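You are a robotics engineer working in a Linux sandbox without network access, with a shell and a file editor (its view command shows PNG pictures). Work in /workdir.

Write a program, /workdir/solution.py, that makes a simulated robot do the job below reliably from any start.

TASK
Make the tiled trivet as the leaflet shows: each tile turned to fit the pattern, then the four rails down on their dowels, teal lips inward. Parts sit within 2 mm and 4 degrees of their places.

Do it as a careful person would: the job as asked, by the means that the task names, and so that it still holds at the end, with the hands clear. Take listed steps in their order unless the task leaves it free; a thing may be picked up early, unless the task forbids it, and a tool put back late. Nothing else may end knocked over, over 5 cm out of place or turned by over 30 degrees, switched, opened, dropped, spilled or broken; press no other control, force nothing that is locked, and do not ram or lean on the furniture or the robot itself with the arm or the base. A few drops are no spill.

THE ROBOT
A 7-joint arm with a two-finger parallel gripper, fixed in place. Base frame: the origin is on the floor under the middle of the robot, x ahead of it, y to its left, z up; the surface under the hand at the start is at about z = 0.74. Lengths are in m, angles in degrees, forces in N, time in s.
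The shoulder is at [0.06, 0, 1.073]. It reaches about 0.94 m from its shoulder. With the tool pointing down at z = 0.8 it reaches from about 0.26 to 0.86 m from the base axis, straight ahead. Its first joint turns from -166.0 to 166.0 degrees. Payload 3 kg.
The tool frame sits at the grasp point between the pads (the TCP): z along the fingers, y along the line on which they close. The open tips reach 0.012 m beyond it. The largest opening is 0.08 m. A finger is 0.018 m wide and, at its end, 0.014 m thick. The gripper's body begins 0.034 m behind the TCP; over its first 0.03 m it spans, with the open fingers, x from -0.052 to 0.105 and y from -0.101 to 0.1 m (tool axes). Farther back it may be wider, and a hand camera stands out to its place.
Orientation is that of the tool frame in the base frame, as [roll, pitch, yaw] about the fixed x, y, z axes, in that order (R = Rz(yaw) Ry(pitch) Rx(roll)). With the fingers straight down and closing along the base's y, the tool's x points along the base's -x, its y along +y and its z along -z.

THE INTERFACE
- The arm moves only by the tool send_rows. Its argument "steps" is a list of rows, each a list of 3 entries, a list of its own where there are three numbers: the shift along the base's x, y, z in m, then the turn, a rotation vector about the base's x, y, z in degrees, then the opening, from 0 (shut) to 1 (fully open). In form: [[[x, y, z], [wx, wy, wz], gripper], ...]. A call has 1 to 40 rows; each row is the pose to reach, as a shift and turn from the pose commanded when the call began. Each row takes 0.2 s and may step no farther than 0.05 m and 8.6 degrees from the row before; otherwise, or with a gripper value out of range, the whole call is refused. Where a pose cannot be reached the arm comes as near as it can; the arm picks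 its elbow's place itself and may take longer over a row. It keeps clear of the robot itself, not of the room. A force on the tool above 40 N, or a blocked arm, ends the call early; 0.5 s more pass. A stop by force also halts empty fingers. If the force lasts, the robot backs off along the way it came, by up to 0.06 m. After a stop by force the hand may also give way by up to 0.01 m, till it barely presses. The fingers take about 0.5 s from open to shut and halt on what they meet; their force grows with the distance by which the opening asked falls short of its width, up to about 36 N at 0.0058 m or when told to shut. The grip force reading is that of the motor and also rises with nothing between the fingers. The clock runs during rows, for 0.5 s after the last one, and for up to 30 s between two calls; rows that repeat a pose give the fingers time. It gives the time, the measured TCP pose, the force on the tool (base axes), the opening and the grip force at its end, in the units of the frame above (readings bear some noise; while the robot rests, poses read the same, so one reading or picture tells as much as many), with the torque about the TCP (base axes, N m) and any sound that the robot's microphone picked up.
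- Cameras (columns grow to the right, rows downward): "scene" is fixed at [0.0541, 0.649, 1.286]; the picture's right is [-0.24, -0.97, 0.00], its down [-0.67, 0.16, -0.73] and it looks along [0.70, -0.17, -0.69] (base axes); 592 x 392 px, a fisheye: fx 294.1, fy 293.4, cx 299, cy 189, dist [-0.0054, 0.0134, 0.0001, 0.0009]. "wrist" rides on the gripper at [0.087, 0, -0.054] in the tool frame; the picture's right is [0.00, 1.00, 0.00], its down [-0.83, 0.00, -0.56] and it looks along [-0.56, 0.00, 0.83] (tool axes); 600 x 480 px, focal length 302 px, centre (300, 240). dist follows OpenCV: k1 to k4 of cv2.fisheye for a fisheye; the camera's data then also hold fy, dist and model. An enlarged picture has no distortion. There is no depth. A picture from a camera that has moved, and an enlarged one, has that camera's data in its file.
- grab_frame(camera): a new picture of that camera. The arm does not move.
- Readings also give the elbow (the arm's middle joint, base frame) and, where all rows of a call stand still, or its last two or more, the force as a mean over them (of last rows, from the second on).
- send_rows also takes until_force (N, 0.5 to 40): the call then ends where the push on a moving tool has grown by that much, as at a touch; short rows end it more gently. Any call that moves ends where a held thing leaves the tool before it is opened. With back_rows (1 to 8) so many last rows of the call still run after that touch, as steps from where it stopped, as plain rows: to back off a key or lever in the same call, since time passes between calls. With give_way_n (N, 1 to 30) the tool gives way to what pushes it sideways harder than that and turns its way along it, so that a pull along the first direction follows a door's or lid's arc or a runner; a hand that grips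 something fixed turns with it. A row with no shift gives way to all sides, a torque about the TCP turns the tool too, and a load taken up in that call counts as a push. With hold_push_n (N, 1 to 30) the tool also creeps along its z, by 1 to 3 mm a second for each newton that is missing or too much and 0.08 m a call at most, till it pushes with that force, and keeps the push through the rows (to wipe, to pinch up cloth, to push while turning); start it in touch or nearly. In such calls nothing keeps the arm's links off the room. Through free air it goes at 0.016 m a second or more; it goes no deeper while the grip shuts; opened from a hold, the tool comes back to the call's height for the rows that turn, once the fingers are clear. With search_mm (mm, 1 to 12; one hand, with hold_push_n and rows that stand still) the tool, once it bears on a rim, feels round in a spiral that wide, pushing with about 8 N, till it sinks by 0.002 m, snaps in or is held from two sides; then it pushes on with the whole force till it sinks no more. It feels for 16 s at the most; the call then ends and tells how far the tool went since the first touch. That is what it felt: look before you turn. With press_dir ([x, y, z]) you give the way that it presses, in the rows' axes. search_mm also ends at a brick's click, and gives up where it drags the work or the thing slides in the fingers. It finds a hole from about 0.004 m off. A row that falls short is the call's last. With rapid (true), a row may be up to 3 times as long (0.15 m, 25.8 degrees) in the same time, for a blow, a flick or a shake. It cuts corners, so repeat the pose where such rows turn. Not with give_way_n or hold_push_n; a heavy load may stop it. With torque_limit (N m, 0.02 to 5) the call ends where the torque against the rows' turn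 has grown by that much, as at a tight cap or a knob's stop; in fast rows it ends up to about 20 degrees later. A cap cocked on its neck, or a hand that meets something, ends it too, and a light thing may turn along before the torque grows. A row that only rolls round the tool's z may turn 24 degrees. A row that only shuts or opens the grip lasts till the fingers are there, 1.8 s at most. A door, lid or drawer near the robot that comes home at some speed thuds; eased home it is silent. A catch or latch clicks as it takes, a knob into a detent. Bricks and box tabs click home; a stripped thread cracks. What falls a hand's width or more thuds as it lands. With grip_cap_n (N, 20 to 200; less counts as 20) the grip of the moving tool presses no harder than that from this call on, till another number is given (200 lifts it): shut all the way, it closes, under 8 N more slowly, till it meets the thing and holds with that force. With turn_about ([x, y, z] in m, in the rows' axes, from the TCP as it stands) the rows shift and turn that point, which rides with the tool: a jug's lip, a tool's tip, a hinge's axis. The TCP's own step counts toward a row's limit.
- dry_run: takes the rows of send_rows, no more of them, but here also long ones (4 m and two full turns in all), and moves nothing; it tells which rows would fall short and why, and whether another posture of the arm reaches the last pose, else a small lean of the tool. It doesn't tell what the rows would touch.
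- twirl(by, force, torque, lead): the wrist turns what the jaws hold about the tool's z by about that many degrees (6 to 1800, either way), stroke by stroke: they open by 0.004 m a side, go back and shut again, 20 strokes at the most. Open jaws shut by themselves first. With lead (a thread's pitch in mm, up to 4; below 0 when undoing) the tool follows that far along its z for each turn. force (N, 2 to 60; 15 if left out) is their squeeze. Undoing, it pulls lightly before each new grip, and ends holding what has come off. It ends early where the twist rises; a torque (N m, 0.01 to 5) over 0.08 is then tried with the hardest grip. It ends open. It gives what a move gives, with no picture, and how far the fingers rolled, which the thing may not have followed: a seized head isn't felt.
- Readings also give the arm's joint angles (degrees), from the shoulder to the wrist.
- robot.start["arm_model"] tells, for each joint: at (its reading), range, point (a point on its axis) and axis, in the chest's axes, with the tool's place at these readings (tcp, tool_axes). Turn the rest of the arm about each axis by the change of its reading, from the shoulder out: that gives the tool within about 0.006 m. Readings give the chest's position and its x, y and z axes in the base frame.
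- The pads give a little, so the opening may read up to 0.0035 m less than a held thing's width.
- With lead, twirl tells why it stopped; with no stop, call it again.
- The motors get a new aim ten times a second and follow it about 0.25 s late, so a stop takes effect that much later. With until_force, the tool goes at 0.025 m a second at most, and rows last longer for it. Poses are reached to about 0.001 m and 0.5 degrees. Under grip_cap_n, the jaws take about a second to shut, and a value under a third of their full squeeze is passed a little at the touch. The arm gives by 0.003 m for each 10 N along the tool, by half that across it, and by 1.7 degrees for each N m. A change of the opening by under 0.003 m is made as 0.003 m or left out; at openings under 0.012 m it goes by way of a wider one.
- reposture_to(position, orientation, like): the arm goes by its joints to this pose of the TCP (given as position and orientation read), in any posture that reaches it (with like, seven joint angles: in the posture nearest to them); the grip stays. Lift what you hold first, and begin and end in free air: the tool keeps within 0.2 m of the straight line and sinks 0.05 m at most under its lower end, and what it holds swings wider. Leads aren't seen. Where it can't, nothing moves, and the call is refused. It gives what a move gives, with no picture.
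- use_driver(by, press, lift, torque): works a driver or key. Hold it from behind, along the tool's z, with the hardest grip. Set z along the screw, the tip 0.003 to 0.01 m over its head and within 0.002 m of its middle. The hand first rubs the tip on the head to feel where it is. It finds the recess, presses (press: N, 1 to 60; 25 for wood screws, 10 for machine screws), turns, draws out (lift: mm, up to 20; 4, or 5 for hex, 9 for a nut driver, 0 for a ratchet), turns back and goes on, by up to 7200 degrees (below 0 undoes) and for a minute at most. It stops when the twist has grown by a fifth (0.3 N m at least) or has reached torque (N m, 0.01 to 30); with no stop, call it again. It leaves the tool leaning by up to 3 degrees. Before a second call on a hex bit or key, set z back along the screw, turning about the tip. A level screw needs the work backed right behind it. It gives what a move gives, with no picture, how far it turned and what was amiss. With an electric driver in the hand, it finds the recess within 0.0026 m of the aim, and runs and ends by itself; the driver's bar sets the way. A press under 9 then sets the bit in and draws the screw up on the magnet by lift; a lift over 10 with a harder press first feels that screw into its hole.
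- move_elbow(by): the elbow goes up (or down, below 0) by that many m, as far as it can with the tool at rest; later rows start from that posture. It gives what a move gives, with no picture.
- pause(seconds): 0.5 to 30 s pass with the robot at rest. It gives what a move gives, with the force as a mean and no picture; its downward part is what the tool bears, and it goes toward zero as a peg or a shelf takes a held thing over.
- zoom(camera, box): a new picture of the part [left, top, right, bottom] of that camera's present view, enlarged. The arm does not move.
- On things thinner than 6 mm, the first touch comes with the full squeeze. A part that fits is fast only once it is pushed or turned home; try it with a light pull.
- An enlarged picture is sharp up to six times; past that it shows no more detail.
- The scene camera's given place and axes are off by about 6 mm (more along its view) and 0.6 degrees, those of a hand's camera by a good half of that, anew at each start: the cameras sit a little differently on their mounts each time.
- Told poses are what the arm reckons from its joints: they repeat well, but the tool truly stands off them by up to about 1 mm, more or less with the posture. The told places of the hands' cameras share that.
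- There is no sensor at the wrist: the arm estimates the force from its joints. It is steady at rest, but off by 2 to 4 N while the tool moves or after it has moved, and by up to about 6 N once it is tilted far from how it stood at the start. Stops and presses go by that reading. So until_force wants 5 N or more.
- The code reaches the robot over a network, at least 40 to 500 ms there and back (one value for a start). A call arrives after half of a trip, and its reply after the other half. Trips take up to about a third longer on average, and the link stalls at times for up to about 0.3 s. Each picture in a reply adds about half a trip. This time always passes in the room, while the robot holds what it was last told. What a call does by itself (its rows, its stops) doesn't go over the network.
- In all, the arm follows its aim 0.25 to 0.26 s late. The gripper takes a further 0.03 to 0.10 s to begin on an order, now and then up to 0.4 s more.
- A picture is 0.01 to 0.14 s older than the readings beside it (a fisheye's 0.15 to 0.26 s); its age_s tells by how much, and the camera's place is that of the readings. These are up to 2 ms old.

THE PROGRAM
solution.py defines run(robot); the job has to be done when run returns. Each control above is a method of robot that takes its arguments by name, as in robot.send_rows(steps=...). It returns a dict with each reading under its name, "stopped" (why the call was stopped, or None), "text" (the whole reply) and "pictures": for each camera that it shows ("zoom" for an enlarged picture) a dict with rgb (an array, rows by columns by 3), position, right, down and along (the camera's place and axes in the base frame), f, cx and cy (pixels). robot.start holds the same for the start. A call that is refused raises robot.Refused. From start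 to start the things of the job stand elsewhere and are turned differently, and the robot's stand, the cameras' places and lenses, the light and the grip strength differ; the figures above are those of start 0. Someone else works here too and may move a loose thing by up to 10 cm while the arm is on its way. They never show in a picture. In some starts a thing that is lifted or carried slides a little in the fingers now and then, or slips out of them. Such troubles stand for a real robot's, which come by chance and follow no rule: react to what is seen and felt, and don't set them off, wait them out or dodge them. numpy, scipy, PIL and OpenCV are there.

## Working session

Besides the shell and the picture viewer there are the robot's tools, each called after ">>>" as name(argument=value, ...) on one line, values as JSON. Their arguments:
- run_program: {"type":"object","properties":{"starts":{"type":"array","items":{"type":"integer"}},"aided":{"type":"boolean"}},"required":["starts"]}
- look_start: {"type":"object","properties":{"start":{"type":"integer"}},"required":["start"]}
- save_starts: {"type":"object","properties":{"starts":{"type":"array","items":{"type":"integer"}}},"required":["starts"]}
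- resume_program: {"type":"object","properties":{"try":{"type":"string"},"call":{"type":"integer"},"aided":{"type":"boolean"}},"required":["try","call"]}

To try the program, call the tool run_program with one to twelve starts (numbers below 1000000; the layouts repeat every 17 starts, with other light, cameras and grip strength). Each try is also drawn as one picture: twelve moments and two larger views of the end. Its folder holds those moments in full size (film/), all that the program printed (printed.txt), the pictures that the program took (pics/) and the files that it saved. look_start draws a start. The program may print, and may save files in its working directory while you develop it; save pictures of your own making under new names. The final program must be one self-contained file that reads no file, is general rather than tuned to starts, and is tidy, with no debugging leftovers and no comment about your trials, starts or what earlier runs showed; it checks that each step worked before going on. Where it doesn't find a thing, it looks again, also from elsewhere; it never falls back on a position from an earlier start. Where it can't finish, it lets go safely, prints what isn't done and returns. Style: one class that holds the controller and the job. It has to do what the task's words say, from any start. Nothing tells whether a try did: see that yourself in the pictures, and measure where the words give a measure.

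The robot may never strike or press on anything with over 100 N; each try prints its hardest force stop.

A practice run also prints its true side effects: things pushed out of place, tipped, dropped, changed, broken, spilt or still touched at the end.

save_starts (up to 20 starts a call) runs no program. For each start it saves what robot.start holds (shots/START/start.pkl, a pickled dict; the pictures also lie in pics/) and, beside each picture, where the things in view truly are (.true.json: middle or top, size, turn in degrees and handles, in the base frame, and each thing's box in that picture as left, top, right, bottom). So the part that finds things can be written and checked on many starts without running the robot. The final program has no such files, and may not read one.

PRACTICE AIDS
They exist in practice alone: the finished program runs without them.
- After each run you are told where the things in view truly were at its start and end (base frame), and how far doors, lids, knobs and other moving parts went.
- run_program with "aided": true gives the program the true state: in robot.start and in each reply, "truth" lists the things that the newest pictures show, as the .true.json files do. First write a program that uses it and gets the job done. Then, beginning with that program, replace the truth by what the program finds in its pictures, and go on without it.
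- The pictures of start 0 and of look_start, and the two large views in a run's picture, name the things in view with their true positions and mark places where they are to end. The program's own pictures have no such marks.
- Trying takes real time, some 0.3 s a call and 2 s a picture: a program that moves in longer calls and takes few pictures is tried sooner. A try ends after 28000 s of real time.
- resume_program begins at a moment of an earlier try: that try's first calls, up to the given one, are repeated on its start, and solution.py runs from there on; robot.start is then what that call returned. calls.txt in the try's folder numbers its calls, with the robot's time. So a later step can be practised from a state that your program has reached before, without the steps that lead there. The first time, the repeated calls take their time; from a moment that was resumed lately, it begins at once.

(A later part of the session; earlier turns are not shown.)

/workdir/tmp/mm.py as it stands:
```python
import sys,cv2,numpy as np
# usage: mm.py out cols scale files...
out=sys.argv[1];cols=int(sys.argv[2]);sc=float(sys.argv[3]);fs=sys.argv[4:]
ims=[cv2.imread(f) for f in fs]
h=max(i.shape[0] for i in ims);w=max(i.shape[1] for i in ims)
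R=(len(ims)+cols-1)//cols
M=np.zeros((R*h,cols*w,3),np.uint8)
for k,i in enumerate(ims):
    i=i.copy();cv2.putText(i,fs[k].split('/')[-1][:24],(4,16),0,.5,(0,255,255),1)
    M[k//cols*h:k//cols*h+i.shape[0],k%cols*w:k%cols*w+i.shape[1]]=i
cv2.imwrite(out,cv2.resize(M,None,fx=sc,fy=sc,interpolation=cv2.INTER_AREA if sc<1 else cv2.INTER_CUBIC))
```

```bash
cd /workdir && sed -n 1,420p dev/05_job.py
```

```text
class TrivetMaker:
    """Drives the robot through the job. A step that doesn't work raises RuntimeError and is planned afresh."""

    def __init__(self, robot):
        self.robot = robot
        self.arm = read_arm(robot.start)
        self.note(robot.start)
        self.camera_to_tool = np.linalg.inv(told_camera(robot.start["pictures"]["wrist"])) @ self.tool
        self.opening = FULL_OPENING
        self.mount = np.zeros(6)
        self.table = TABLE_HEIGHT
        self.board = None
        self.stand = None
        self.wide_views = []
        self.mats = []
        self.loose = []
        self.vacated = []
        self.failed_grasps = []
        self.held = None
        self.seats = [SimpleNamespace(kind=kind, place=place, taken=None) for kind, place in leaflet_steps()]

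    # ------------------------------------------------------------ the job

    def make(self):
        try:
            self.survey()
            self.calibrate_camera()
            self.find_parts()
            for kinds in (TILES, RAILS):
                self.complete([seat for seat in self.seats if seat.kind in kinds])
            print("The trivet is made.")
        except (RuntimeError, self.robot.Refused) as trouble:
            print(f"Stopped: {trouble}. Not in place:",
                  ", ".join(seat.kind for seat in self.seats if seat.taken is None) or "nothing known")
        self.finish()

    def complete(self, seats):
        for _ in range(3):
            for seat in seats:
                self.fill(seat)
            if self.review():
                return
        raise RuntimeError("parts keep leaving their places")

    def fill(self, seat):
        setbacks = 0
        for _ in range(20):
            if seat.taken is not None or setbacks >= 10:
                break
            try:
                self.work_on(seat)
            except (RuntimeError, self.robot.Refused) as trouble:
                print(f"{seat.kind}: {trouble}")
                setbacks += 1
                self.recover()
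        if seat.taken is None:
            raise RuntimeError(f"a {seat.kind} could not be put in its place")

    def work_on(self, seat):
        """Takes the next step toward filling a seat."""
        if self.held is None:
            self.take(self.choose(seat), seat)
        if self.held.kind == seat.kind and not self.lying_in(seat) and self.plan_release(self.held.grip, seat):
            self.put(seat)
        else:
            self.set_aside()

    def recover(self):
        """Gets the hand free of the table and looks for whatever has gone astray."""
        try:
            if self.held is not None and not self.gripping():
                self.held = None
                self.set_fingers(FULL_OPENING)
            self.follow(glide(self.tool, self.lifted(self.tool)))
            if self.held is None:
                self.search(self.tool[:3, 3])
        except (RuntimeError, self.robot.Refused) as trouble:
            print(f"While recovering: {trouble}")

    def finish(self):
        """Lets go of what is held and takes the hand away."""
        if self.held is not None and self.gripping():
            try:
                self.set_aside()
            except (RuntimeError, self.robot.Refused):
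                self.feel_down(raised(self.tool, self.table - self.lowest(self.tool)))
                self.release()
        self.held = None
        self.follow(glide(self.tool, raised(self.tool, max(0.0, self.table + 0.16 - self.tool[2, 3]))))
        self.set_fingers(FULL_OPENING)

    # ------------------------------------------------------------ moving

    def note(self, reading, expected=None):
        self.reading = reading
        T = pose(reading["position"])
        T[:3, :3] = Rotation.from_euler("xyz", reading["orientation"], degrees=True).as_matrix()
        self.note_pose(T, expected)

    def note_pose(self, T, expected):
        """The arm scatters a little about its aim, from which the next rows count; so small misses count by half."""
        self.tool = self.aim = T
        if expected is not None and near(T, expected, 1.2 * MM, 0.8):
            self.aim = moved_to(turned(turn_between(T, expected) / 2) @ T, (T + expected)[:3, 3] / 2)

    def follow(self, poses, **options):
        """Sends the tool through the poses; False if it was stopped or fell short."""
        while poses:
            turns = np.array([turn_between(self.aim, T) for T in poses[:39]])
            count = int(np.cumprod(np.linalg.norm(turns, axis=1) < 165).sum())
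            rows = [[(T[:3, 3] - self.aim[:3, 3]).tolist(), turn.tolist(), self.opening / FULL_OPENING]
                    for T, turn in zip(poses[:count], turns)]
            self.note(self.robot.send_rows(steps=rows + rows[-1:], **options), poses[count - 1])
            if self.reading["stopped"] or not near(self.tool, poses[count - 1], 0.008, 1.0 + 2.0 * (count == len(poses))):
                return False
            poses = poses[count:]
        return True

    def require(self, arrived):
        if self.held is not None and not self.gripping():
            raise RuntimeError(f"the {self.held.kind} slipped out of the fingers")
        if not arrived:
            raise RuntimeError(f"the arm didn't get through ({self.reading['stopped'] or 'it fell short'})")

    def go(self, goal):
        self.require(self.follow(self.route(goal)))

    def settle(self, goal, within=0.4 * MM):
        """A short straight move, repeated until the arm reads the goal."""
        for _ in range(3):
            if near(self.aim, goal, within, 0.3):
                return
            self.require(self.follow(glide(self.tool, goal, 0.015)))

    def feel_down(self, goal, force=TOUCH_FORCE):
        """Moves slowly toward the goal until the tool meets something; gives the way that was left."""
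        self.follow(glide(self.tool, goal, 2 * MM), until_force=force)
        return self.tool[2, 3] - goal[2, 3]

    def set_fingers(self, opening):
        self.opening = min(opening, FULL_OPENING)
        self.note(self.robot.send_rows(steps=[[[0, 0, 0], [0, 0, 0], self.opening / FULL_OPENING]]), self.aim)

    def gripping(self):
        return self.reading["grip_width"] > 6 * MM

    def release(self):
        self.set_fingers(self.reading["grip_width"] + 2 * FINGER_ROOM)
        self.held = None

    def reposture(self, swing=0.0):
        """Brings the elbow and wrist into a planned posture, with the tool where it is."""
        posture = posture_for(self.arm, self.tool, swing)
        if posture is None or posture.spare < 0:
            return
        self.note(self.robot.reposture_to(position=self.reading["position"], orientation=self.reading["orientation"],
                                          like=posture.joints.tolist()))

    def untwist(self):
        """Sets the elbow upright again where it has wandered to a side."""
        planned = posture_for(self.arm, self.tool)
        joints = self.reading["joint angles"]
        if planned and (abs(joints[4]) > 60 or np.linalg.norm(planned.elbow - self.reading["elbow"]) > 0.09):
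            self.require(self.follow(glide(self.tool, raised(self.tool, max(0.0, self.table + 0.16 - self.tool[2, 3])))))
            self.reposture()

    def azimuth(self, position):
        return bearing(position - self.arm.shoulder)

    def spin_to(self, goal):
        """The turn about the vertical that takes the tool to the goal within the range of the last joint."""
        middle = self.arm.limits[6].mean()
        last_joint = middle + wrap(self.azimuth(goal[:3, 3]) - yaw_of(goal) - middle)
        rough = self.azimuth(goal[:3, 3]) - self.azimuth(self.tool[:3, 3]) - last_joint + self.reading["joint angles"][6]
        return rough + wrap(yaw_of(goal) - yaw_of(self.tool) - rough)

    def hand_points(self):
        """The hand and what it holds, in the tool's frame."""
        points = [body_points(), *finger_points(round(self.reading["grip_width"], 3))]
        if self.held is not None:
            points.append(carry(np.linalg.inv(self.held.grip), part_points(self.held.kind)))
        return np.vstack(points)

    def lowest(self, T):
        return carry(T, self.hand_points())[:, 2].min()

    def lifted(self, T, extra=0.0):
        """The pose raised, if need be, to where the hand and its load pass over everything on the table."""
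        return raised(T, max(0.0, self.table + BOARD_THICK + CARRY_HEIGHT + extra - self.lowest(T)))

    def leeway(self, T):
        """How far the hand, its load and the arm keep from the leaflet; minus infinity out of reach."""
        posture = posture_for(self.arm, T)
        if posture is None or posture.joints[5] < self.arm.limits[5, 0] + 2:
            return -np.inf
        return min(clearance(carry(T, self.hand_points()), self.leaflet_blocks()), self.arm_room(posture))

    def arm_room(self, posture):
        return clearance(link_balls(self.arm, posture), self.leaflet_blocks()) - LINK_RADIUS

    def upright(self, T):
        """A pose near T with the fingers straight down, from which the hand can turn freely."""
        offset = (T[:3, 3] - self.arm.shoulder) * [1, 1, 0]
        return hand(T[:3, 3] - offset * max(0.0, 1 - 0.72 / np.linalg.norm(offset)) + 0.03 * UP, yaw_of(T))

    def ways_to(self, goal):
        """Ways to the goal, the plainest first: up, across with the turn made on the way or at one end, down."""
        spin = self.spin_to(goal)
        hubs = [None] if self.board is None else [None, self.board[:3, 3]]
        for extra, hub, early in product((0.0, 0.05, 0.12, 0.3), hubs, (None, True, False)):
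            start, end = self.lifted(self.tool, extra), self.lifted(goal, extra)
            first, last = (self.upright(T) if slope_of(T) > 15 and abs(spin) > 60 else T for T in (start, end))
            if hub is not None:
                position = np.array([hub[0], hub[1], max(first[2, 3], last[2, 3])])
            else:
                position = {None: (first + last)[:3, 3] / 2, True: first[:3, 3], False: last[:3, 3]}[early]
            if early is None:
                turning = glide(first, last, np.inf, spin)
                halfway = moved_to(turning[(len(turning) - 1) // 2], position)
                done = spin * ((len(turning) - 1) // 2 + 1) / len(turning)
            else:
                halfway, done = moved_to(last if early else first, position), spin * early
            across = (glide(start, first) + glide(first, halfway, spin=done) + glide(halfway, last, spin=spin - done)
                      + glide(last, end))
            way = glide(self.tool, start, 0.02) + [self.lifted(T) for T in across] + glide(end, goal, 0.02)
            yield [T for before, T in zip([self.tool] + way, way) if not near(before, T, 0.05 * MM, 0.01)] or [goal]

    def route(self, goal):
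        wanted = min(0.02, *(room - 2 * MM for room in map(self.leeway, (self.tool, goal)) if np.isfinite(room)), 0.02)
        best, widest = None, -np.inf
        for way in self.ways_to(goal):
            room = min([self.leeway(T) for T in way if not near(T, self.tool, 0.01, 3)], default=np.inf)
            if room >= wanted:
                return way
            if room > widest:
                best, widest = way, room
        if widest < min(wanted, 3 * MM):
            raise RuntimeError("there is no free way to go")
        return best

    # ------------------------------------------------------------ what stands where

    def leaflet_blocks(self):
        if self.stand is None:
            return []
        return [block(sheet_of(self.stand), (-0.05, -SHEET_WIDTH / 2, 0), (0, SHEET_WIDTH / 2, SHEET_LENGTH)),
                block(self.stand, (-STAND_DEPTH, -SHEET_WIDTH / 2, 0), (0, SHEET_WIDTH / 2, 0.008))]

    def seated(self):
        return [SimpleNamespace(kind=seat.kind, T=self.board @ seat.taken, doubt=0.0)
                for seat in self.seats if seat.taken is not None]

    def blocks(self, around, without=None):
        """The solid things within a hand's span of a pose."""
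        dowels = [seat.place @ pose((side * RAILS[seat.kind].hole, 0, -RAIL_THICK))
                  for seat in self.seats if seat.kind in RAILS for side in (-1, 1)]
        things = [block(self.board @ T, (-DOWEL_RADIUS, -DOWEL_RADIUS, 0), (DOWEL_RADIUS, DOWEL_RADIUS, DOWEL_HEIGHT))
                  for T in dowels]
        things += [block(part.T, *part_box(part.kind)) for part in self.loose + self.seated() if part is not without]
        things += [block(self.board, (*-BOARD_HALF, -BOARD_THICK), (*BOARD_HALF, 0)),
                   block(self.board, (-2 * PITCH, -1.5 * PITCH, 0), (2 * PITCH, 1.5 * PITCH, RIB_HEIGHT)),
                   block(pose(self.table * UP), (-2, -2, -1), (2, 2, 0))]
        return [body for body in things if clearance(around[None, :3, 3], [body]) < 0.16] + self.leaflet_blocks()

    def lying_in(self, seat):
        """The loose parts that are in the way of a seat."""
        low, high = part_box(seat.kind)
        shaft = [block(self.board @ seat.place, low + MM, high + [-MM, -MM, 0.05])]
        return [part for part in self.loose if clearance(carry(part.T, part_points(part.kind)), shaft) < 0]

    def missing(self):
        """The kinds of which fewer lie about than are still needed."""
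        have = [part.kind for part in self.loose + [self.held] if part is not None]
        need = [seat.kind for seat in self.seats if seat.taken is None]
        return {kind for kind in need if have.count(kind) < need.count(kind)}

    # ------------------------------------------------------------ looking

    def look(self):
        view = make_view(self.robot.grab_frame(camera="wrist")["pictures"]["wrist"], self.mount)
        self.note_pose(view.told @ self.camera_to_tool, self.aim)
        for points in finger_points(round(self.reading["grip_width"], 3)):
            hide(view, carry(self.tool, points))
        return self.past_leaflet(view)

    def past_leaflet(self, view):
        return view if self.stand is None else behind(view, [carry(self.stand, face) for face in stand_faces()])

    def glances(self):
        """A view from where the hand is, then views with the hand turned, for glaze can mirror a lamp."""
        yield self.look()
        here = self.lifted(self.tool, 0.01)
        for yaw, tilt in ((35, 0), (-35, 0), (0, 20), (0, -15)):
            T = moved_to(pose(yaw=yaw) @ here @ turned((0, tilt, 0)), here[:3, 3])
            if self.comfortable(T):
                self.go(self.lifted(T))
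                yield self.look()

    def comfortable(self, T):
        posture = posture_for(self.arm, T)
        return posture is not None and posture.spare > 10 and posture.stretch < 0.708 and self.leeway(T) > 0.02

    def views_of(self, target, distance, count, tilts=(15, 0, 30, -15)):
        """Views of a point from up to so many sides."""
        options = [viewpoint(target, distance, self.azimuth(target) + yaw, tilt)
                   for yaw in range(-90, 181, 45) for tilt in tilts]
        options = [T for T in options if self.comfortable(T)
                   and clearance(np.linspace(target, carry(T, CAMERA_PLACE), 12)[2:], self.leaflet_blocks()) > 0]
        for _ in range(count):
            if not options:
                return
            T = min(options, key=lambda T: abs(self.spin_to(T)) + abs(slope_of(T) - tilts[0]))
            self.go(T)
            yield self.look()
            options = [other for other in options if abs(wrap(yaw_of(other) - yaw_of(T))) > 60]

    def wide_view(self, azimuth, radius=0.40):
        self.go(hand((*(self.arm.shoulder[:2] + polar(radius, azimuth)), self.table + 0.51), azimuth, 12))
        return self.look()

    def survey(self):
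        """Finds the board and the leaflet from high up."""
        self.require(self.follow(glide(self.tool, raised(self.tool, self.table + 0.51 - self.tool[2, 3]))))
        side = 1 if self.azimuth(self.tool[:3, 3]) > 0 else -1
        boards = []
        for azimuths, radius in (((45, 0, -45), 0.4), ((-90, -22, 22, 90), 0.5)):
            views = [self.wide_view(side * azimuth, radius) for azimuth in azimuths]
            self.wide_views += views
            boards += filter(None, (find_bare_board(view, self.table + BOARD_THICK) for view in views))
            stand = find_stand(self.wide_views, self.table)
            if boards and stand is not None:
                break
        if not boards:
            raise RuntimeError("the board is nowhere to be seen")
        self.board = max(boards, key=lambda seen: seen.support * seen.share).T
        self.stand = stand

    def calibrate_camera(self):
        """Learns how the camera sits from views of the board, and its height over the fingertips from a touch."""
        self.opening = 0.0
        for _ in range(3):
            if not self.find_board():
                continue
            views = [*self.views_of(self.board[:3, 3], 0.24, 4, (0,)), *self.views_of(self.board[:3, 3], 0.16, 2, (0,))]
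            mount, board, misfit = calibrate(views, self.board)
            if len(views) >= 4 and misfit < 0.8:
                break
        else:
            raise RuntimeError("the board could not be measured")
        self.mount, self.board = mount, board
        self.table = board[2, 3] - BOARD_THICK
        for x in (-0.5, 0.5, -1.5):
            touch = hand(carry(board, (x * PITCH, 0, TIP)), yaw_of(self.tool))
            self.go(raised(touch, 0.02))
            error = self.feel_down(raised(touch, -0.016)) - 0.016
            self.follow(glide(self.tool, raised(touch, 0.03)))
            if abs(error) < 0.014:
                self.mount[:3] += views[0].told[:3, :3].T @ UP * error
                self.board = raised(board, error)
                self.table += error
                return
        raise RuntimeError("the board is not where the camera shows it")

    def find_parts(self):
        for view in self.wide_views:
            view.camera = view.told @ twist(self.mount)
        if self.stand is not None:
            again = find_stand(self.wide_views, self.table)
            self.stand = self.stand if again is None else again
        for view in self.wide_views:
            self.take_stock(self.past_leaflet(view), self.board[:3, 3], 0.7)
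        for kinds in (RAILS, TILES):
            places = [part.T[:3, 3] for part in self.loose if part.kind in kinds]
            if places:
                middle = (np.min(places, axis=0) + np.max(places, axis=0)) / 2
                for view in self.views_of(middle, 0.3, 1):
                    self.take_stock(view, middle, 0.3)
        self.search(self.tool[:3, 3])
        self.outline_mats()

    def outline_mats(self):
        """The mats show too faintly to be fitted; they are taken to reach a little past the parts that lie on them."""
        for kinds in (TILES, RAILS):
            points = [carry(part.T, part_points(part.kind)) for part in self.loose if part.kind in kinds
                      and slope_of(part.T) == 0 and self.lies_high(part)]
            if points:
                middle, size, yaw = cv2.minAreaRect(np.vstack(points)[:, :2].astype(np.float32))
                half = np.array(size) / 2 + 0.012
                self.mats.append(block(pose((*middle, self.table), yaw), (*-half, 0), (*half, MAT_THICK)))

    def lies_high(self, part):
        return abs(part.T[2, 3] + part_box(part.kind)[0][2] - self.table - MAT_THICK) < 4 * MM

    def search(self, around):
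        """Looks for missing parts: near a place first, then all over the table."""
        if not self.missing():
            return
        self.opening = 0.0
        around = np.array([around[0], around[1], self.table + 0.02])
        wide = (self.wide_view(self.azimuth(self.board[:3, 3]) + turn, 0.5) for turn in (-40, 0, 40))
        for views, reach in ((self.views_of(around, 0.3, 2), 0.3), (self.views_of(self.board[:3, 3], 0.3, 2), 0.3),
                             (wide, 0.7)):
            for view in views:
                self.measure_board(view)
                self.take_stock(view, None, reach)
                if not self.missing():
                    return

    def take_stock(self, view, around, reach, height=None):
        """Brings the list of loose parts up to date from a view."""
        height = self.table + 0.022 if height is None else height
        known = [part for part in self.loose if np.linalg.norm(part.T[:3, 3] - view.camera[:3, 3]) < 2.5 * reach
                 and in_sight(view, carry(part.T, part_points(part.kind))).mean() > 0.5]
        sightings = [fit_part(view, part.kind, part.T) for part in known]
        sightings += find_tiles(view, height, around, reach) + find_rails(view, height, around, max(reach, 0.2))
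        fresh = []
        for part in sorted(filter(None, sightings), key=lambda part: part.doubt / part.score ** 3):
            if not any(same_part(part, other) for other in fresh + self.seated()):
                if slope_of(part.T) < 1.5 + part.doubt / (0.8 * MM):
                    part.T = pose(part.T[:3, 3], yaw_of(part.T))
```

```bash
cd /workdir && sed -n 420,800p dev/05_job.py
```

```text
                    part.T = pose(part.T[:3, 3], yaw_of(part.T))
                fresh.append(part)
        old, new = [], fresh
        for part in self.loose:
            twin = next((other for other in fresh if same_part(part, other)), None)
            if twin is None:
                part.missed += any(part is other for other in known)
            elif not any(twin is other for other in new):
                continue
            elif twin.doubt < 2 * part.doubt or not near(twin.T, part.T, 2 * MM + 2 * twin.doubt, 4):
                vars(part).update(vars(twin))
            else:
                part.missed = 0
            old.append(part)
            new = [other for other in new if other is not twin]
        self.loose = [part for part in old if part.missed < 3] + new

    def board_models(self, view, board):
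        """The edges of the board that the seated parts leave in sight; then these with the seated parts' edges."""
        filled = [seat for seat in self.seats if seat.taken is not None]
        cover = behind(view, [carry(board @ seat.taken, part_points(seat.kind) * 1.03) for seat in filled])
        bare = edges("board")[in_sight(cover, carry(board, edges("board")[:, :3]))]
        yield bare
        if filled:
            yield np.vstack([bare] + [moved_edges(edges(seat.kind)[::4], seat.taken) for seat in filled])

    def fit_board(self, view, start):
        """The board's pose if it lies about at start, else None."""
        for windows in ((2.5, 1.5, 1, 0.7), (8, 5, 3, 2, 1, 0.7)):
            for model in self.board_models(view, start):
                seen = fit(view, model, start, (0.02, 0.02, 0.7 * MM), (0.01, 0.01, 5), windows)
                if seen.score > 0.62 and seen.support > 0.4 and seen.share * len(model) > 50 and seen.doubt < 0.7 * MM:
                    return pose(seen.T[:3, 3], yaw_of(seen.T))
        return None

    def measure_board(self, view):
        board = self.fit_board(view, self.board)
        self.board = self.board if board is None else board
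        return board is not None

    def find_board(self):
        """Looks for the board around its last place."""
        for distance in (0.28, 0.42):
            for view in self.views_of(self.board[:3, 3], distance, 2):
                filled = [seat for seat in self.seats if seat.taken is not None]
                if filled:
                    tiles = find_tiles(view, self.board[2, 3] + TILE_THICK, self.board[:3, 3], 0.25)
                    guesses = [tile.T @ np.linalg.inv(seat.taken) for tile in tiles for seat in filled
                               if tile.kind == seat.kind and abs(tile.T[2, 3] - self.board[2, 3] - TILE_THICK) < 5 * MM]
                    guesses = [pose((*T[:2, 3], self.board[2, 3]), yaw_of(T)) for T in guesses]
                    guesses = sorted(guesses, key=lambda T: abs(wrap(yaw_of(T) - yaw_of(self.board))))
                    board = next((T for T in (self.fit_board(view, T) for T in guesses) if T is not None), None)
                else:
                    seen = find_bare_board(view, self.board[2, 3])
                    board = None if seen is None else seen.T
                if board is not None:
                    self.board = board
                    return True
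        return False

    # ------------------------------------------------------------ planning

    def arm_cost(self, T):
        """How hard a pose is on the arm, and the swing of the wrist that suits it best."""
        best = np.inf, 0.0
        for swing in sorted(range(-100, 101, 5), key=abs):
            posture = posture_for(self.arm, T, swing)
            if posture is None and swing == 0:
                break
            room = -np.inf if posture is None else self.arm_room(posture)
            if swing == 0 and room > 0.03:
                swing_needed = False
            elif swing == 0:
                swing_needed = True
            if room > 3 * MM and posture.spare > 8 and (swing == 0 or abs(posture.swivel) < 65):
                best = min(best, (8 * shortfall(room, 0.03) + 4 * shortfall(LONGEST_STRETCH - posture.stretch, 0.012)
                                  + 3 * shortfall(posture.spare, 25) + abs(swing) / 25, swing))
            if not swing_needed:
                break
        return best

    def plan_grasp(self, part, seat, limit=np.inf):
        """The best grasp of a part, for a seat if it can go there straight away; None if none costs under limit."""
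        blocks, best = self.blocks(part.T, part), None
        opening = width_of(part.kind) + 2 * FINGER_ROOM
        fingers = np.vstack(finger_points(opening))
        for cost, grip in grips(part.kind):
            if cost >= limit:
                break
            T = part.T @ grip
            cost += abs(self.spin_to(T)) / 200
            cost += sum(5 for other in self.failed_grasps if near(other, T, 0.012, 15) or near(other, T @ turned((0, 0, 180)), 0.012, 15))
            if cost >= limit or posture_for(self.arm, T) is None:
                continue
            finger_room, body_room = clearance(carry(T, fingers), blocks), clearance(carry(T, body_points()), blocks)
            if finger_room < 0.8 * MM or body_room < 3 * MM:
                continue
            cost += 3 * shortfall(finger_room, 2.5 * MM) + 3 * shortfall(body_room, 0.015)
            cost += 6 * (clearance(carry(T, fingers), self.mats) < 0.5 * MM)
            strain, swing = self.arm_cost(T) if cost < limit else (np.inf, 0.0)
            cost += strain
            if cost < limit and part.kind == seat.kind:
                release = self.plan_release(grip, seat, part)
                cost += release.cost if release else 10
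            if cost < limit:
                limit, best = cost, SimpleNamespace(cost=cost, part=part, grip=grip, T=T, opening=opening, swing=swing)
        return best

    def plan_release(self, grip, seat, part=None):
        """Where to let go of a part over its seat, the hand leaning a little if the seat is far; None if nowhere."""
        target = self.board @ seat.place
        blocks, best = self.blocks(target, part), None
        fingers = np.vstack(finger_points(width_of(seat.kind) + 2 * FINGER_ROOM))
        foot = pose(part_box(seat.kind)[0][2] * UP, 90 * round(yaw_of(grip) / 90))
        for lean in (0, 2, -2, 4, -4, 6, -6):
            if best and best.cost <= abs(lean) / 2 + 1:
                break
            T = target @ foot @ turned((lean, 0, 0)) @ np.linalg.inv(foot) @ grip
            strain, swing = self.arm_cost(raised(T, LEAST_DROP))
            if swing or np.isinf(strain):
                continue
            close = [body for body in blocks if clearance(carry(T, fingers), [body]) < 2 * MM]
            drop = next((drop for drop in np.arange(LEAST_DROP, GREATEST_DROP + 0.1 * MM, 0.25 * MM)
                         if clearance(carry(raised(T, drop), fingers), close) > 0.7 * MM), None)
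            if drop is None or clearance(carry(raised(T, drop), body_points()), blocks) < 4 * MM:
                continue
            cost = strain + abs(lean) / 2 + (drop / (4 * MM)) ** 2
            if best is None or cost < best.cost:
                best = SimpleNamespace(cost=cost, T=raised(T, drop), drop=drop)
        return best

    def best_grasp(self, parts, seat):
        best = None
        for part in sorted(parts, key=lambda part: gap(part.T, self.board)):
            best = self.plan_grasp(part, seat, best.cost if best else np.inf) or best
            if best and self.lies_on_board(best.part):
                break
        return best

    def lies_on_board(self, part):
        return (np.abs(carry(np.linalg.inv(self.board), part.T[:3, 3])[:2]) < BOARD_HALF + 0.015).all()

    def choose(self, seat):
        """The grasp to make next: of what lies in the seat, of a part for it, or of what hems that part in."""
        def wanted():
            return self.lying_in(seat) or [part for part in self.loose if part.kind == seat.kind]

        if not wanted():
            raise RuntimeError("none is to be seen")
        plan = self.best_grasp(wanted(), seat)
        if plan is None:
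            place = wanted()[0].T[:3, 3]
            for view in self.views_of(place, 0.2, 2):
                self.take_stock(view, place, 0.15)
            neighbours = [part for part in self.loose if any(0 < gap(part.T, other.T) < 0.1 for other in wanted())]
            plan = self.best_grasp(wanted(), seat) or self.best_grasp(neighbours, seat)
        if plan is None:
            raise RuntimeError("none can be gripped")
        return plan

    # ------------------------------------------------------------ handling

    def take(self, plan, seat):
        """Looks at a part once more from just above it, and picks it up."""
        part = plan.part
        self.untwist()
        for _ in range(4):
            self.opening = plan.opening
            hover = raised(plan.T, HOVER)
            if plan.swing or self.leeway(plan.T) < 0.03:
                self.go(raised(hover, 0.08))
                self.reposture(plan.swing)
                self.require(self.follow(glide(self.tool, hover, 0.02)))
            else:
                self.go(hover)
            part.missed = 1
            for view in self.glances():
                self.take_stock(view, part.T[:3, 3], 0.1, part.T[2, 3])
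                if part.missed != 2:
                    break
            if part.missed:
                self.loose = [other for other in self.loose if other is not part]
                raise RuntimeError(f"a {part.kind} is no longer where it was")
            plan = self.plan_grasp(part, seat)
            if plan is None:
                raise RuntimeError(f"a {part.kind} lies too awkwardly to be gripped")
            if near(self.tool, raised(plan.T, HOVER), 0.03, 12):
                break
        else:
            raise RuntimeError(f"a {part.kind} doesn't lie still")
        above = pose(part.T[:3, 2] * 0.012) @ plan.T
        self.require(self.follow(glide(self.tool, raised(above, 0.008), 0.02) + [above]))
        self.settle(above, 1.2 * MM)
        self.failed_grasps.append(plan.T)
        if self.feel_down(plan.T) > 1.5 * MM:
            raise RuntimeError(f"a finger met something beside a {part.kind}")
        self.settle(plan.T, 0.8 * MM)
        self.set_fingers(0.0)
        if abs(self.reading["grip_width"] + MM - width_of(part.kind)) > 2.5 * MM:
            self.set_fingers(plan.opening + 2 * FINGER_ROOM)
            raise RuntimeError(f"the fingers didn't close squarely on a {part.kind}")
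        self.failed_grasps.pop()
        self.held = SimpleNamespace(kind=part.kind, grip=np.linalg.inv(part.T) @ self.tool)
        self.loose = [other for other in self.loose if other is not part]
        if part.kind in TILES and slope_of(part.T) == 0 and self.lies_high(part):
            self.vacated.append(np.append(part.T[:2, 3], self.table + MAT_THICK))

    def measure_grip(self, view):
        """Finds how the held part sits in the fingers; False if the view doesn't show it."""
        part = fit_part(view, self.held.kind, self.tool @ np.linalg.inv(self.held.grip))
        if part is not None:
            self.held.grip = np.linalg.inv(part.T) @ self.tool
        return part is not None

    def past_load(self, view):
        return behind(view, [carry(self.tool @ np.linalg.inv(self.held.grip), part_points(self.held.kind) * 1.04)])

    def put(self, seat):
        """Lines the held part up over its seat by sight, lowers it and lets go."""
        lip = self.board[:3, :3] @ seat.place[:3, 1]
        clear = RAIL_THICK + 2 * MM if seat.kind in RAILS else DOWEL_HEIGHT + MM
        plan = self.plan_release(self.held.grip, seat)
        self.go(self.lifted(plan.T))
        for attempt in range(5):
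            gripped = placed = False
            for view in self.glances():
                gripped = self.measure_grip(view) or gripped
                view = self.past_load(view)
                placed = self.measure_board(view) or placed
                if gripped and placed:
                    break
            if not gripped or not (placed or self.find_board()):
                raise RuntimeError("the part in the fingers or the board can't be made out")
            if attempt == 0:
                self.take_stock(view, carry(self.board, seat.place[:3, 3]), 0.1, self.board[2, 3] + TILE_THICK)
            plan = self.plan_release(self.held.grip, seat)
            if plan is None or self.lying_in(seat):
                return
            over = raised(plan.T, clear - plan.drop)
            if near(self.tool, over, 1.5 * MM, 1.0):
                break
            if not near(self.tool, over, 0.02, 5):
                self.go(self.lifted(over))
            self.settle(over, 0.6 * MM)
        else:
            raise RuntimeError("the part doesn't come into line")
        if seat.kind in RAILS:
            aside = pose(-0.6 * MM * lip)  # past the ends of the other rails, until the dowels guide it
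            self.settle(aside @ over)
            self.feel_down(aside @ raised(plan.T, max(DOWEL_HEIGHT - 2 * MM - plan.drop, 0)))
        else:
            self.settle(raised(plan.T, max(RIB_HEIGHT + 2 * MM - plan.drop, 0)))
        left = self.feel_down(plan.T) if self.tool[2, 3] > plan.T[2, 3] + 0.5 * MM else 0.0
        self.require(True)
        if left + plan.drop > (DOWEL_HEIGHT - 4 * MM if seat.kind in RAILS else GREATEST_DROP + MM):
            raise RuntimeError("the part met something on the way down")
        self.release()
        self.require(self.follow(glide(self.tool, raised(plan.T, HOVER), 0.02)))
        if seat.kind in RAILS:
            self.press(seat)
        self.check_seat(seat)

    def fingertip_pose(self, point):
        """The handiest pose in which the shut fingers touch a point from above."""
        options = []
        for yaw, tilt in product((yaw_of(self.tool), self.azimuth(point), self.azimuth(point) + 180), (0, 10, -10, 20)):
            T = hand(np.zeros(3), yaw, tilt)
            T = moved_to(T, point - carry(T, (-np.sign(tilt) * FINGER_HALF, 0, TIP)))
            options.append((self.arm_cost(T)[0] + abs(tilt) / 10 + abs(self.spin_to(T)) / 90, T))
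        cost, T = min(options, key=lambda option: option[0])
        if np.isinf(cost):
            raise RuntimeError("a part is out of the fingertips' reach")
        return T

    def press(self, seat):
        """Pushes a rail home."""
        self.opening = 0.0
        T = self.fingertip_pose(carry(self.board, seat.place[:3, 3]))
        self.go(raised(T, 0.012))
        left = self.feel_down(raised(T, -7 * MM), PRESS_FORCE) - 7 * MM
        self.opening = FULL_OPENING / 2
        self.follow(glide(self.tool, raised(T, HOVER), 0.02))
        return left

    def sits_well(self, seat, T):
        off = np.linalg.inv(self.board @ seat.place) @ T
        return gap(off, np.eye(4)) < 1.8 * MM and abs(off[2, 3]) < 1.8 * MM and near(off, np.eye(4), 1, 2.2)

    def check_seat(self, seat):
        for view in self.glances():
            expected = self.board @ seat.place
            if self.measure_board(behind(view, [carry(expected, part_points(seat.kind) * 1.1)])):
                part = fit_part(view, seat.kind, expected)
                if part is not None:
                    if not self.sits_well(seat, part.T):
                        self.loose.append(part)
                        raise RuntimeError("it didn't settle into its place")
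                    flat = fit(view, edges(seat.kind), expected, (3 * MM, 3 * MM, 0.1 * MM), (0.01, 0.01, 3), (2.5, 1, 0.7))
                    seat.taken = np.linalg.inv(self.board) @ flat.T
                    print(f"{seat.kind}: in place")
                    return
        raise RuntimeError("it is not to be seen in its place")

    def review(self):
        """Looks over the seated parts once more; False if any has left its seat."""
        doubtful = [seat for seat in self.seats if seat.taken is not None]
        self.opening = 0.0
        for view in self.views_of(self.board[:3, 3], 0.24, 4, (30, 15)):
            if self.measure_board(view) or self.find_board():
                parts = [fit_part(view, seat.kind, self.board @ seat.taken) for seat in doubtful]
                doubtful = [seat for seat, part in zip(doubtful, parts)
                            if part is None or not near(part.T, self.board @ seat.place, 4 * MM, 5)]
            if not doubtful:
                return True
        for seat in doubtful:
            seat.taken = None
        self.search(self.board[:3, 3])
        return False

    def is_bare_table(self, points):
        """Whether the wide views show nothing but the table's wood at these points."""
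        def tints(view, places):
            columns, rows = project(view, places[in_sight(view, places)]).astype(int).T
            return view.rgb[rows, columns] / (view.rgb[rows, columns].sum(1, keepdims=True) + 1)

        ring = carry(self.board, [(*polar(0.19, angle), -BOARD_THICK) for angle in range(0, 360, 5)])
        wood = np.median(np.vstack([tints(view, ring) for view in self.wide_views]), axis=0)
        seen = [tints(view, points) for view in self.wide_views]
        return any(len(found) == len(points) and np.abs(found - wood).max() < 0.04 for found in seen)

    def free_spot(self):
        """The tool pose that lays the held part flat where it is easy to grip."""
        kind, grip = self.held.kind, self.held.grip
        yaw = yaw_of(self.tool @ np.linalg.inv(grip))
        spots = [np.array([*(self.arm.shoulder[:2] + polar(radius, azimuth)), self.table])
                 for radius in np.arange(0.4, 0.75, 0.035) for azimuth in range(-90, 120, 4)]
        options = []
        for spot, turn in product(spots + (self.vacated if kind in TILES else []), (0, 90, -90, 180)):
            T = pose(spot - part_box(kind)[0][2] * UP, yaw + turn)
            options.append((gap(T, self.tool) / 0.15 + abs(self.spin_to(T @ grip)) / 60, T, spot[2] > self.table + MM))
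        low, high = part_box(kind)
        apron = lattice((*low[:2] - 0.025, low[2]), (*high[:2] + 0.025, low[2]), 0.02)
        for _, T, on_mat in sorted(options, key=lambda option: option[0]):
            if np.linalg.norm(T[:2, 3] - self.arm.shoulder[:2]) > 0.75 or not self.comfortable(T @ grip):
                continue
            blocks = self.blocks(T)
            if (clearance(carry(raised(T, 3 * MM), apron), blocks + ([] if on_mat else self.mats)) > MM
                    and clearance(carry(T, apron), self.leaflet_blocks()) > 0.05
                    and clearance(carry(T @ grip, body_points()), blocks) > 4 * MM
                    and (on_mat or self.is_bare_table(carry(T, apron)))):
                return T @ grip
        raise RuntimeError(f"there is no room to lay a {kind} down")

    def set_aside(self):
        """Lays the held part down in the open, to be gripped anew."""
        for _ in range(3):
            T = self.free_spot()
            if near(self.tool, self.lifted(T), 0.01, 10):
                break
            self.go(self.lifted(T))
            view = self.look()
            self.measure_grip(view)
            self.take_stock(self.past_load(view), T[:3, 3], 0.1)
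        self.require(self.follow(glide(self.tool, raised(T, 0.014), 0.02)))
        self.feel_down(raised(T, 0.5 * MM))
        self.require(True)
        part = SimpleNamespace(kind=self.held.kind, T=self.tool @ np.linalg.inv(self.held.grip), doubt=2 * MM, missed=0)
        self.release()
        self.loose.append(part)
        self.require(self.follow(glide(self.tool, raised(T, HOVER), 0.02)))


def run(robot):
    TrivetMaker(robot).make()
```

```bash
cd /workdir && cat dev/debug.py dev/lib.py dev/build.py tmp/ed.py tmp/brief.sh
```

```text
# ---- development only
import time, pickle, traceback
np.set_printoptions(suppress=True, linewidth=200)
def desc(T):
    e=Rotation.from_matrix(T[:3,:3]).as_euler('xyz',degrees=True)
    return '(%.1f %.1f %.1f | %.1f %.1f %.2f)'%(*(T[:3,3]*1e3),*e)
def tdesc(T): return '(%.1f %.1f %.1f | y%.0f s%.0f)'%(*(T[:3,3]*1e3),yaw_of(T),slope_of(T))
LOG=open('log.txt','w');STATES=[]
def log(*a): print(*a,file=LOG,flush=True)
_print=print
def print(*a,**k):
    _print(*a,**k)
    if 'file' not in k: log('>>>',*a)
class Spy:
    def __init__(s,r): s.r=r;s.start=r.start;s.Refused=r.Refused;s.n=0
    def __getattr__(s,name):
        def call(**k):
            s.n+=1
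            try: rep=getattr(s.r,name)(**k)
            except s.r.Refused as e: log('   #%d REFUSED'%s.n,name,e);raise
            extra=''
            if 'time' not in rep: log('   #%d %s'%(s.n,name));return rep
            if name=='send_rows': extra='n%d d%s w%s g%.2f %s'%(len(k['steps']),np.round(np.array(k['steps'][-1][0])*1e3,1),np.round(k['steps'][-1][1],1),k['steps'][-1][2],{a:b for a,b in k.items() if a!='steps'} or '')
            snd=[l for l in rep['text'].split('\n') if 'sound' in l or 'hear' in l or 'click' in l or 'thud' in l]
            log('   #%d t%.0f %s %s -> %s q%s F%s w%.4f %s %s'%(s.n,rep['time'],name,extra,np.round(np.array(rep['position'])*1e3,1),np.round(rep['joint angles']).astype(int),rep['ft_force'],rep['grip_width'],(rep['stopped'] or '')[:110],snd or ''))
            return rep
        return call
def wrapm(name,after):
    f=getattr(TrivetMaker,name)
    def g(self,*a,**k):
        t=time.process_time();r=f(self,*a,**k);log(name,after(self,r,*a,**k),'cpu %.1f'%(time.process_time()-t));return r
    setattr(TrivetMaker,name,g)
def parts(s): return '; '.join('%s%s d%.2f m%d'%(p.kind[:2],desc(p.T),p.doubt*1e3,p.missed) for p in s.loose)
wrapm('survey',lambda s,r:(desc(s.board),s.stand is not None and desc(s.stand)))
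wrapm('calibrate_camera',lambda s,r:(np.round(s.mount[:3]*1e3,2),np.round(np.degrees(s.mount[3:]),2),desc(s.board)))
wrapm('find_parts',lambda s,r:(s.stand is not None and desc(s.stand),parts(s),[(desc(m.T),m.high) for m in s.mats]))
wrapm('take_stock',lambda s,r,*a:(len(s.loose),[p.kind[:2]+str(p.missed) for p in s.loose if p.missed]))
wrapm('choose',lambda s,r,seat:(r.part.kind,desc(r.part.T),'grip',tdesc(r.grip),'cost %.1f swing %d'%(r.cost,r.swing)))
wrapm('take',lambda s,r,plan,seat:(desc(plan.part.T),'grip',desc(s.held.grip)))
wrapm('measure_grip',lambda s,r,v:(r,desc(s.held.grip)))
wrapm('measure_board',lambda s,r,v:(r,desc(s.board)))
wrapm('sits_well',lambda s,r,seat,T:(r,desc(np.linalg.inv(s.board@seat.place)@T)))
wrapm('press',lambda s,r,*a:r)
wrapm('free_spot',lambda s,r:tdesc(r))
wrapm('review',lambda s,r:r)
wrapm('find_board',lambda s,r:(r,desc(s.board)))
_cal=calibrate
def calibrate(v,b):
    r=_cal(v,b);log('calibrate',np.round(r[0][:3]*1e3,2),np.round(np.degrees(r[0][3:]),2),desc(r[1]),r[2]);return r
_fit=fit
def fit(view,model,start,*a,**k):
    r=_fit(view,model,start,*a,**k)
    if len(a)>1 and a[0][2]==.7*MM: log('   boardfit score %.2f support %.2f n %d doubt %.2f'%(r.score,r.support,r.share*len(model),r.doubt*1e3))
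    return r
_rel=TrivetMaker.release
def release(s):
    if s.board is not None:
        P=np.linalg.inv(s.board)@s.tool@np.linalg.inv(s.held.grip);seat=min(s.seats,key=lambda q:gap(q.place,P));log('release at',desc(np.linalg.inv(seat.place)@P))
    _rel(s)
TrivetMaker.release=release
_look=TrivetMaker.look
def look(s):
    v=_look(s);STATES.append(dict(n=s.robot.n,state=pickle.dumps({k:x for k,x in vars(s).items() if k not in('robot','wide_views','reading')}),reading={k:x for k,x in s.reading.items() if k!='pictures'}));return v
TrivetMaker.look=look
def run(robot):
    m=TrivetMaker(Spy(robot))
    try: m.make()
    except Exception: log(traceback.format_exc());raise
    else:
        if m.board is not None:
            m.opening=FULL_OPENING
            for v in m.views_of(m.board[:3,3],0.36,1): pass
    finally: pickle.dump(STATES,open('states.pkl','wb'));log('cpu total',time.process_time())
import glob,pickle,json,time,sys
exec(''.join(open(f).read() for f in sorted(glob.glob('/workdir/dev/0[1-5]_*.py'))))
np.set_printoptions(suppress=True,linewidth=200)
def loadpic(f):
    p=json.load(open(f[:-4]+'.json')); p['rgb']=cv2.imread(f)[:,:,::-1].copy(); return p
def desc(T): 
    e=Rotation.from_matrix(T[:3,:3]).as_euler('xyz',degrees=True)
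    return '(%.1f %.1f %.1f) rp %.1f %.1f yaw %.2f'%(*(T[:3,3]*1e3),*e)
def draw(view,items,sc=1):
    im=view.rgb[:,:,::-1].clip(0,255).astype(np.uint8).copy();im[view.hidden>0]//=2
    im=cv2.resize(im,None,fx=sc,fy=sc,interpolation=cv2.INTER_CUBIC)
    for k,T in items:
        f=find_edges(view,edges(k) if isinstance(k,str) else k,T,.7*MM)
        for u,g in zip(project(view,carry(T,f.model[:,:3])),f.good): cv2.circle(im,tuple(np.round(((u+.5)*sc-.5)).astype(int)),0 if sc<2 else 1,(0,255,0) if g else (0,0,255),-1)
    return im
def toolof(st):
    T=pose(st['position']);T[:3,:3]=Rotation.from_euler('xyz',st['orientation'],degrees=True).as_matrix();return T
def fing(v,p):
    st=p['state'];T=toolof(st)
    for f in finger_points(round(st['grip_width'],3)): hide(v,carry(T,f))
    return v
def states(run):
    S=pickle.load(open('/workdir/runs/%s/states.pkl'%run,'rb'))
    return {s['n']:s for s in S}
def maker(run,n):
    s=states(run)[n];m=TrivetMaker.__new__(TrivetMaker);vars(m).update(pickle.loads(s['state']));m.reading=s['reading'];m.wide_views=[];m.aim=m.tool
    p=loadpic(picof(run,n))
    class R:
        def grab_frame(s,camera): return dict(pictures=dict(wrist=p))
    m.robot=R();return m,m.look()
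def picof(run,n):
    ns=list(states(run));fs=sorted(glob.glob('/workdir/runs/%s/pics/*_wrist.png'%run),key=lambda f:int(f.split('/')[-1].split('_')[0]))
    return fs[len(fs)-len(ns)+ns.index(n)]
def show(run,ns,cols=2,sc=1):
    import subprocess
    subprocess.run(['python','/workdir/tmp/mm.py','/workdir/tmp/o.png',str(cols),str(sc)]+[picof(run,n) for n in ns])
import glob,sys
s=''.join(open(f).read() for f in sorted(glob.glob('/workdir/dev/0[1-5]_*.py')))
for f in sys.argv[1:]: s+=open(f).read()
open('/workdir/solution.py','w').write(s)
V='/workdir/dev/03_vision.py';J='/workdir/dev/05_job.py';H='/workdir/dev/01_head.py';M='/workdir/dev/02_models.py';P='/workdir/dev/04_plan.py';D='/workdir/dev/debug.py'
def sub(p,a,b,c=1):
    s=open(p).read();assert a in s,(p,a);assert c==0 or s.count(a)==1,('many',a);open(p,'w').write(s.replace(a,b))
def between(p,a,b,new):
    s=open(p).read();i=s.index(a);j=s.index(b,i+1);open(p,'w').write(s[:i]+new+s[j:])
#!/bin/bash
# brief log: tmp/brief.sh run
grep -v "^   #\|take_stock\|^find_parts" runs/$1/log.txt | sed "s/ cpu [0-9.]*$//" | cut -c1-${2:-170}
```

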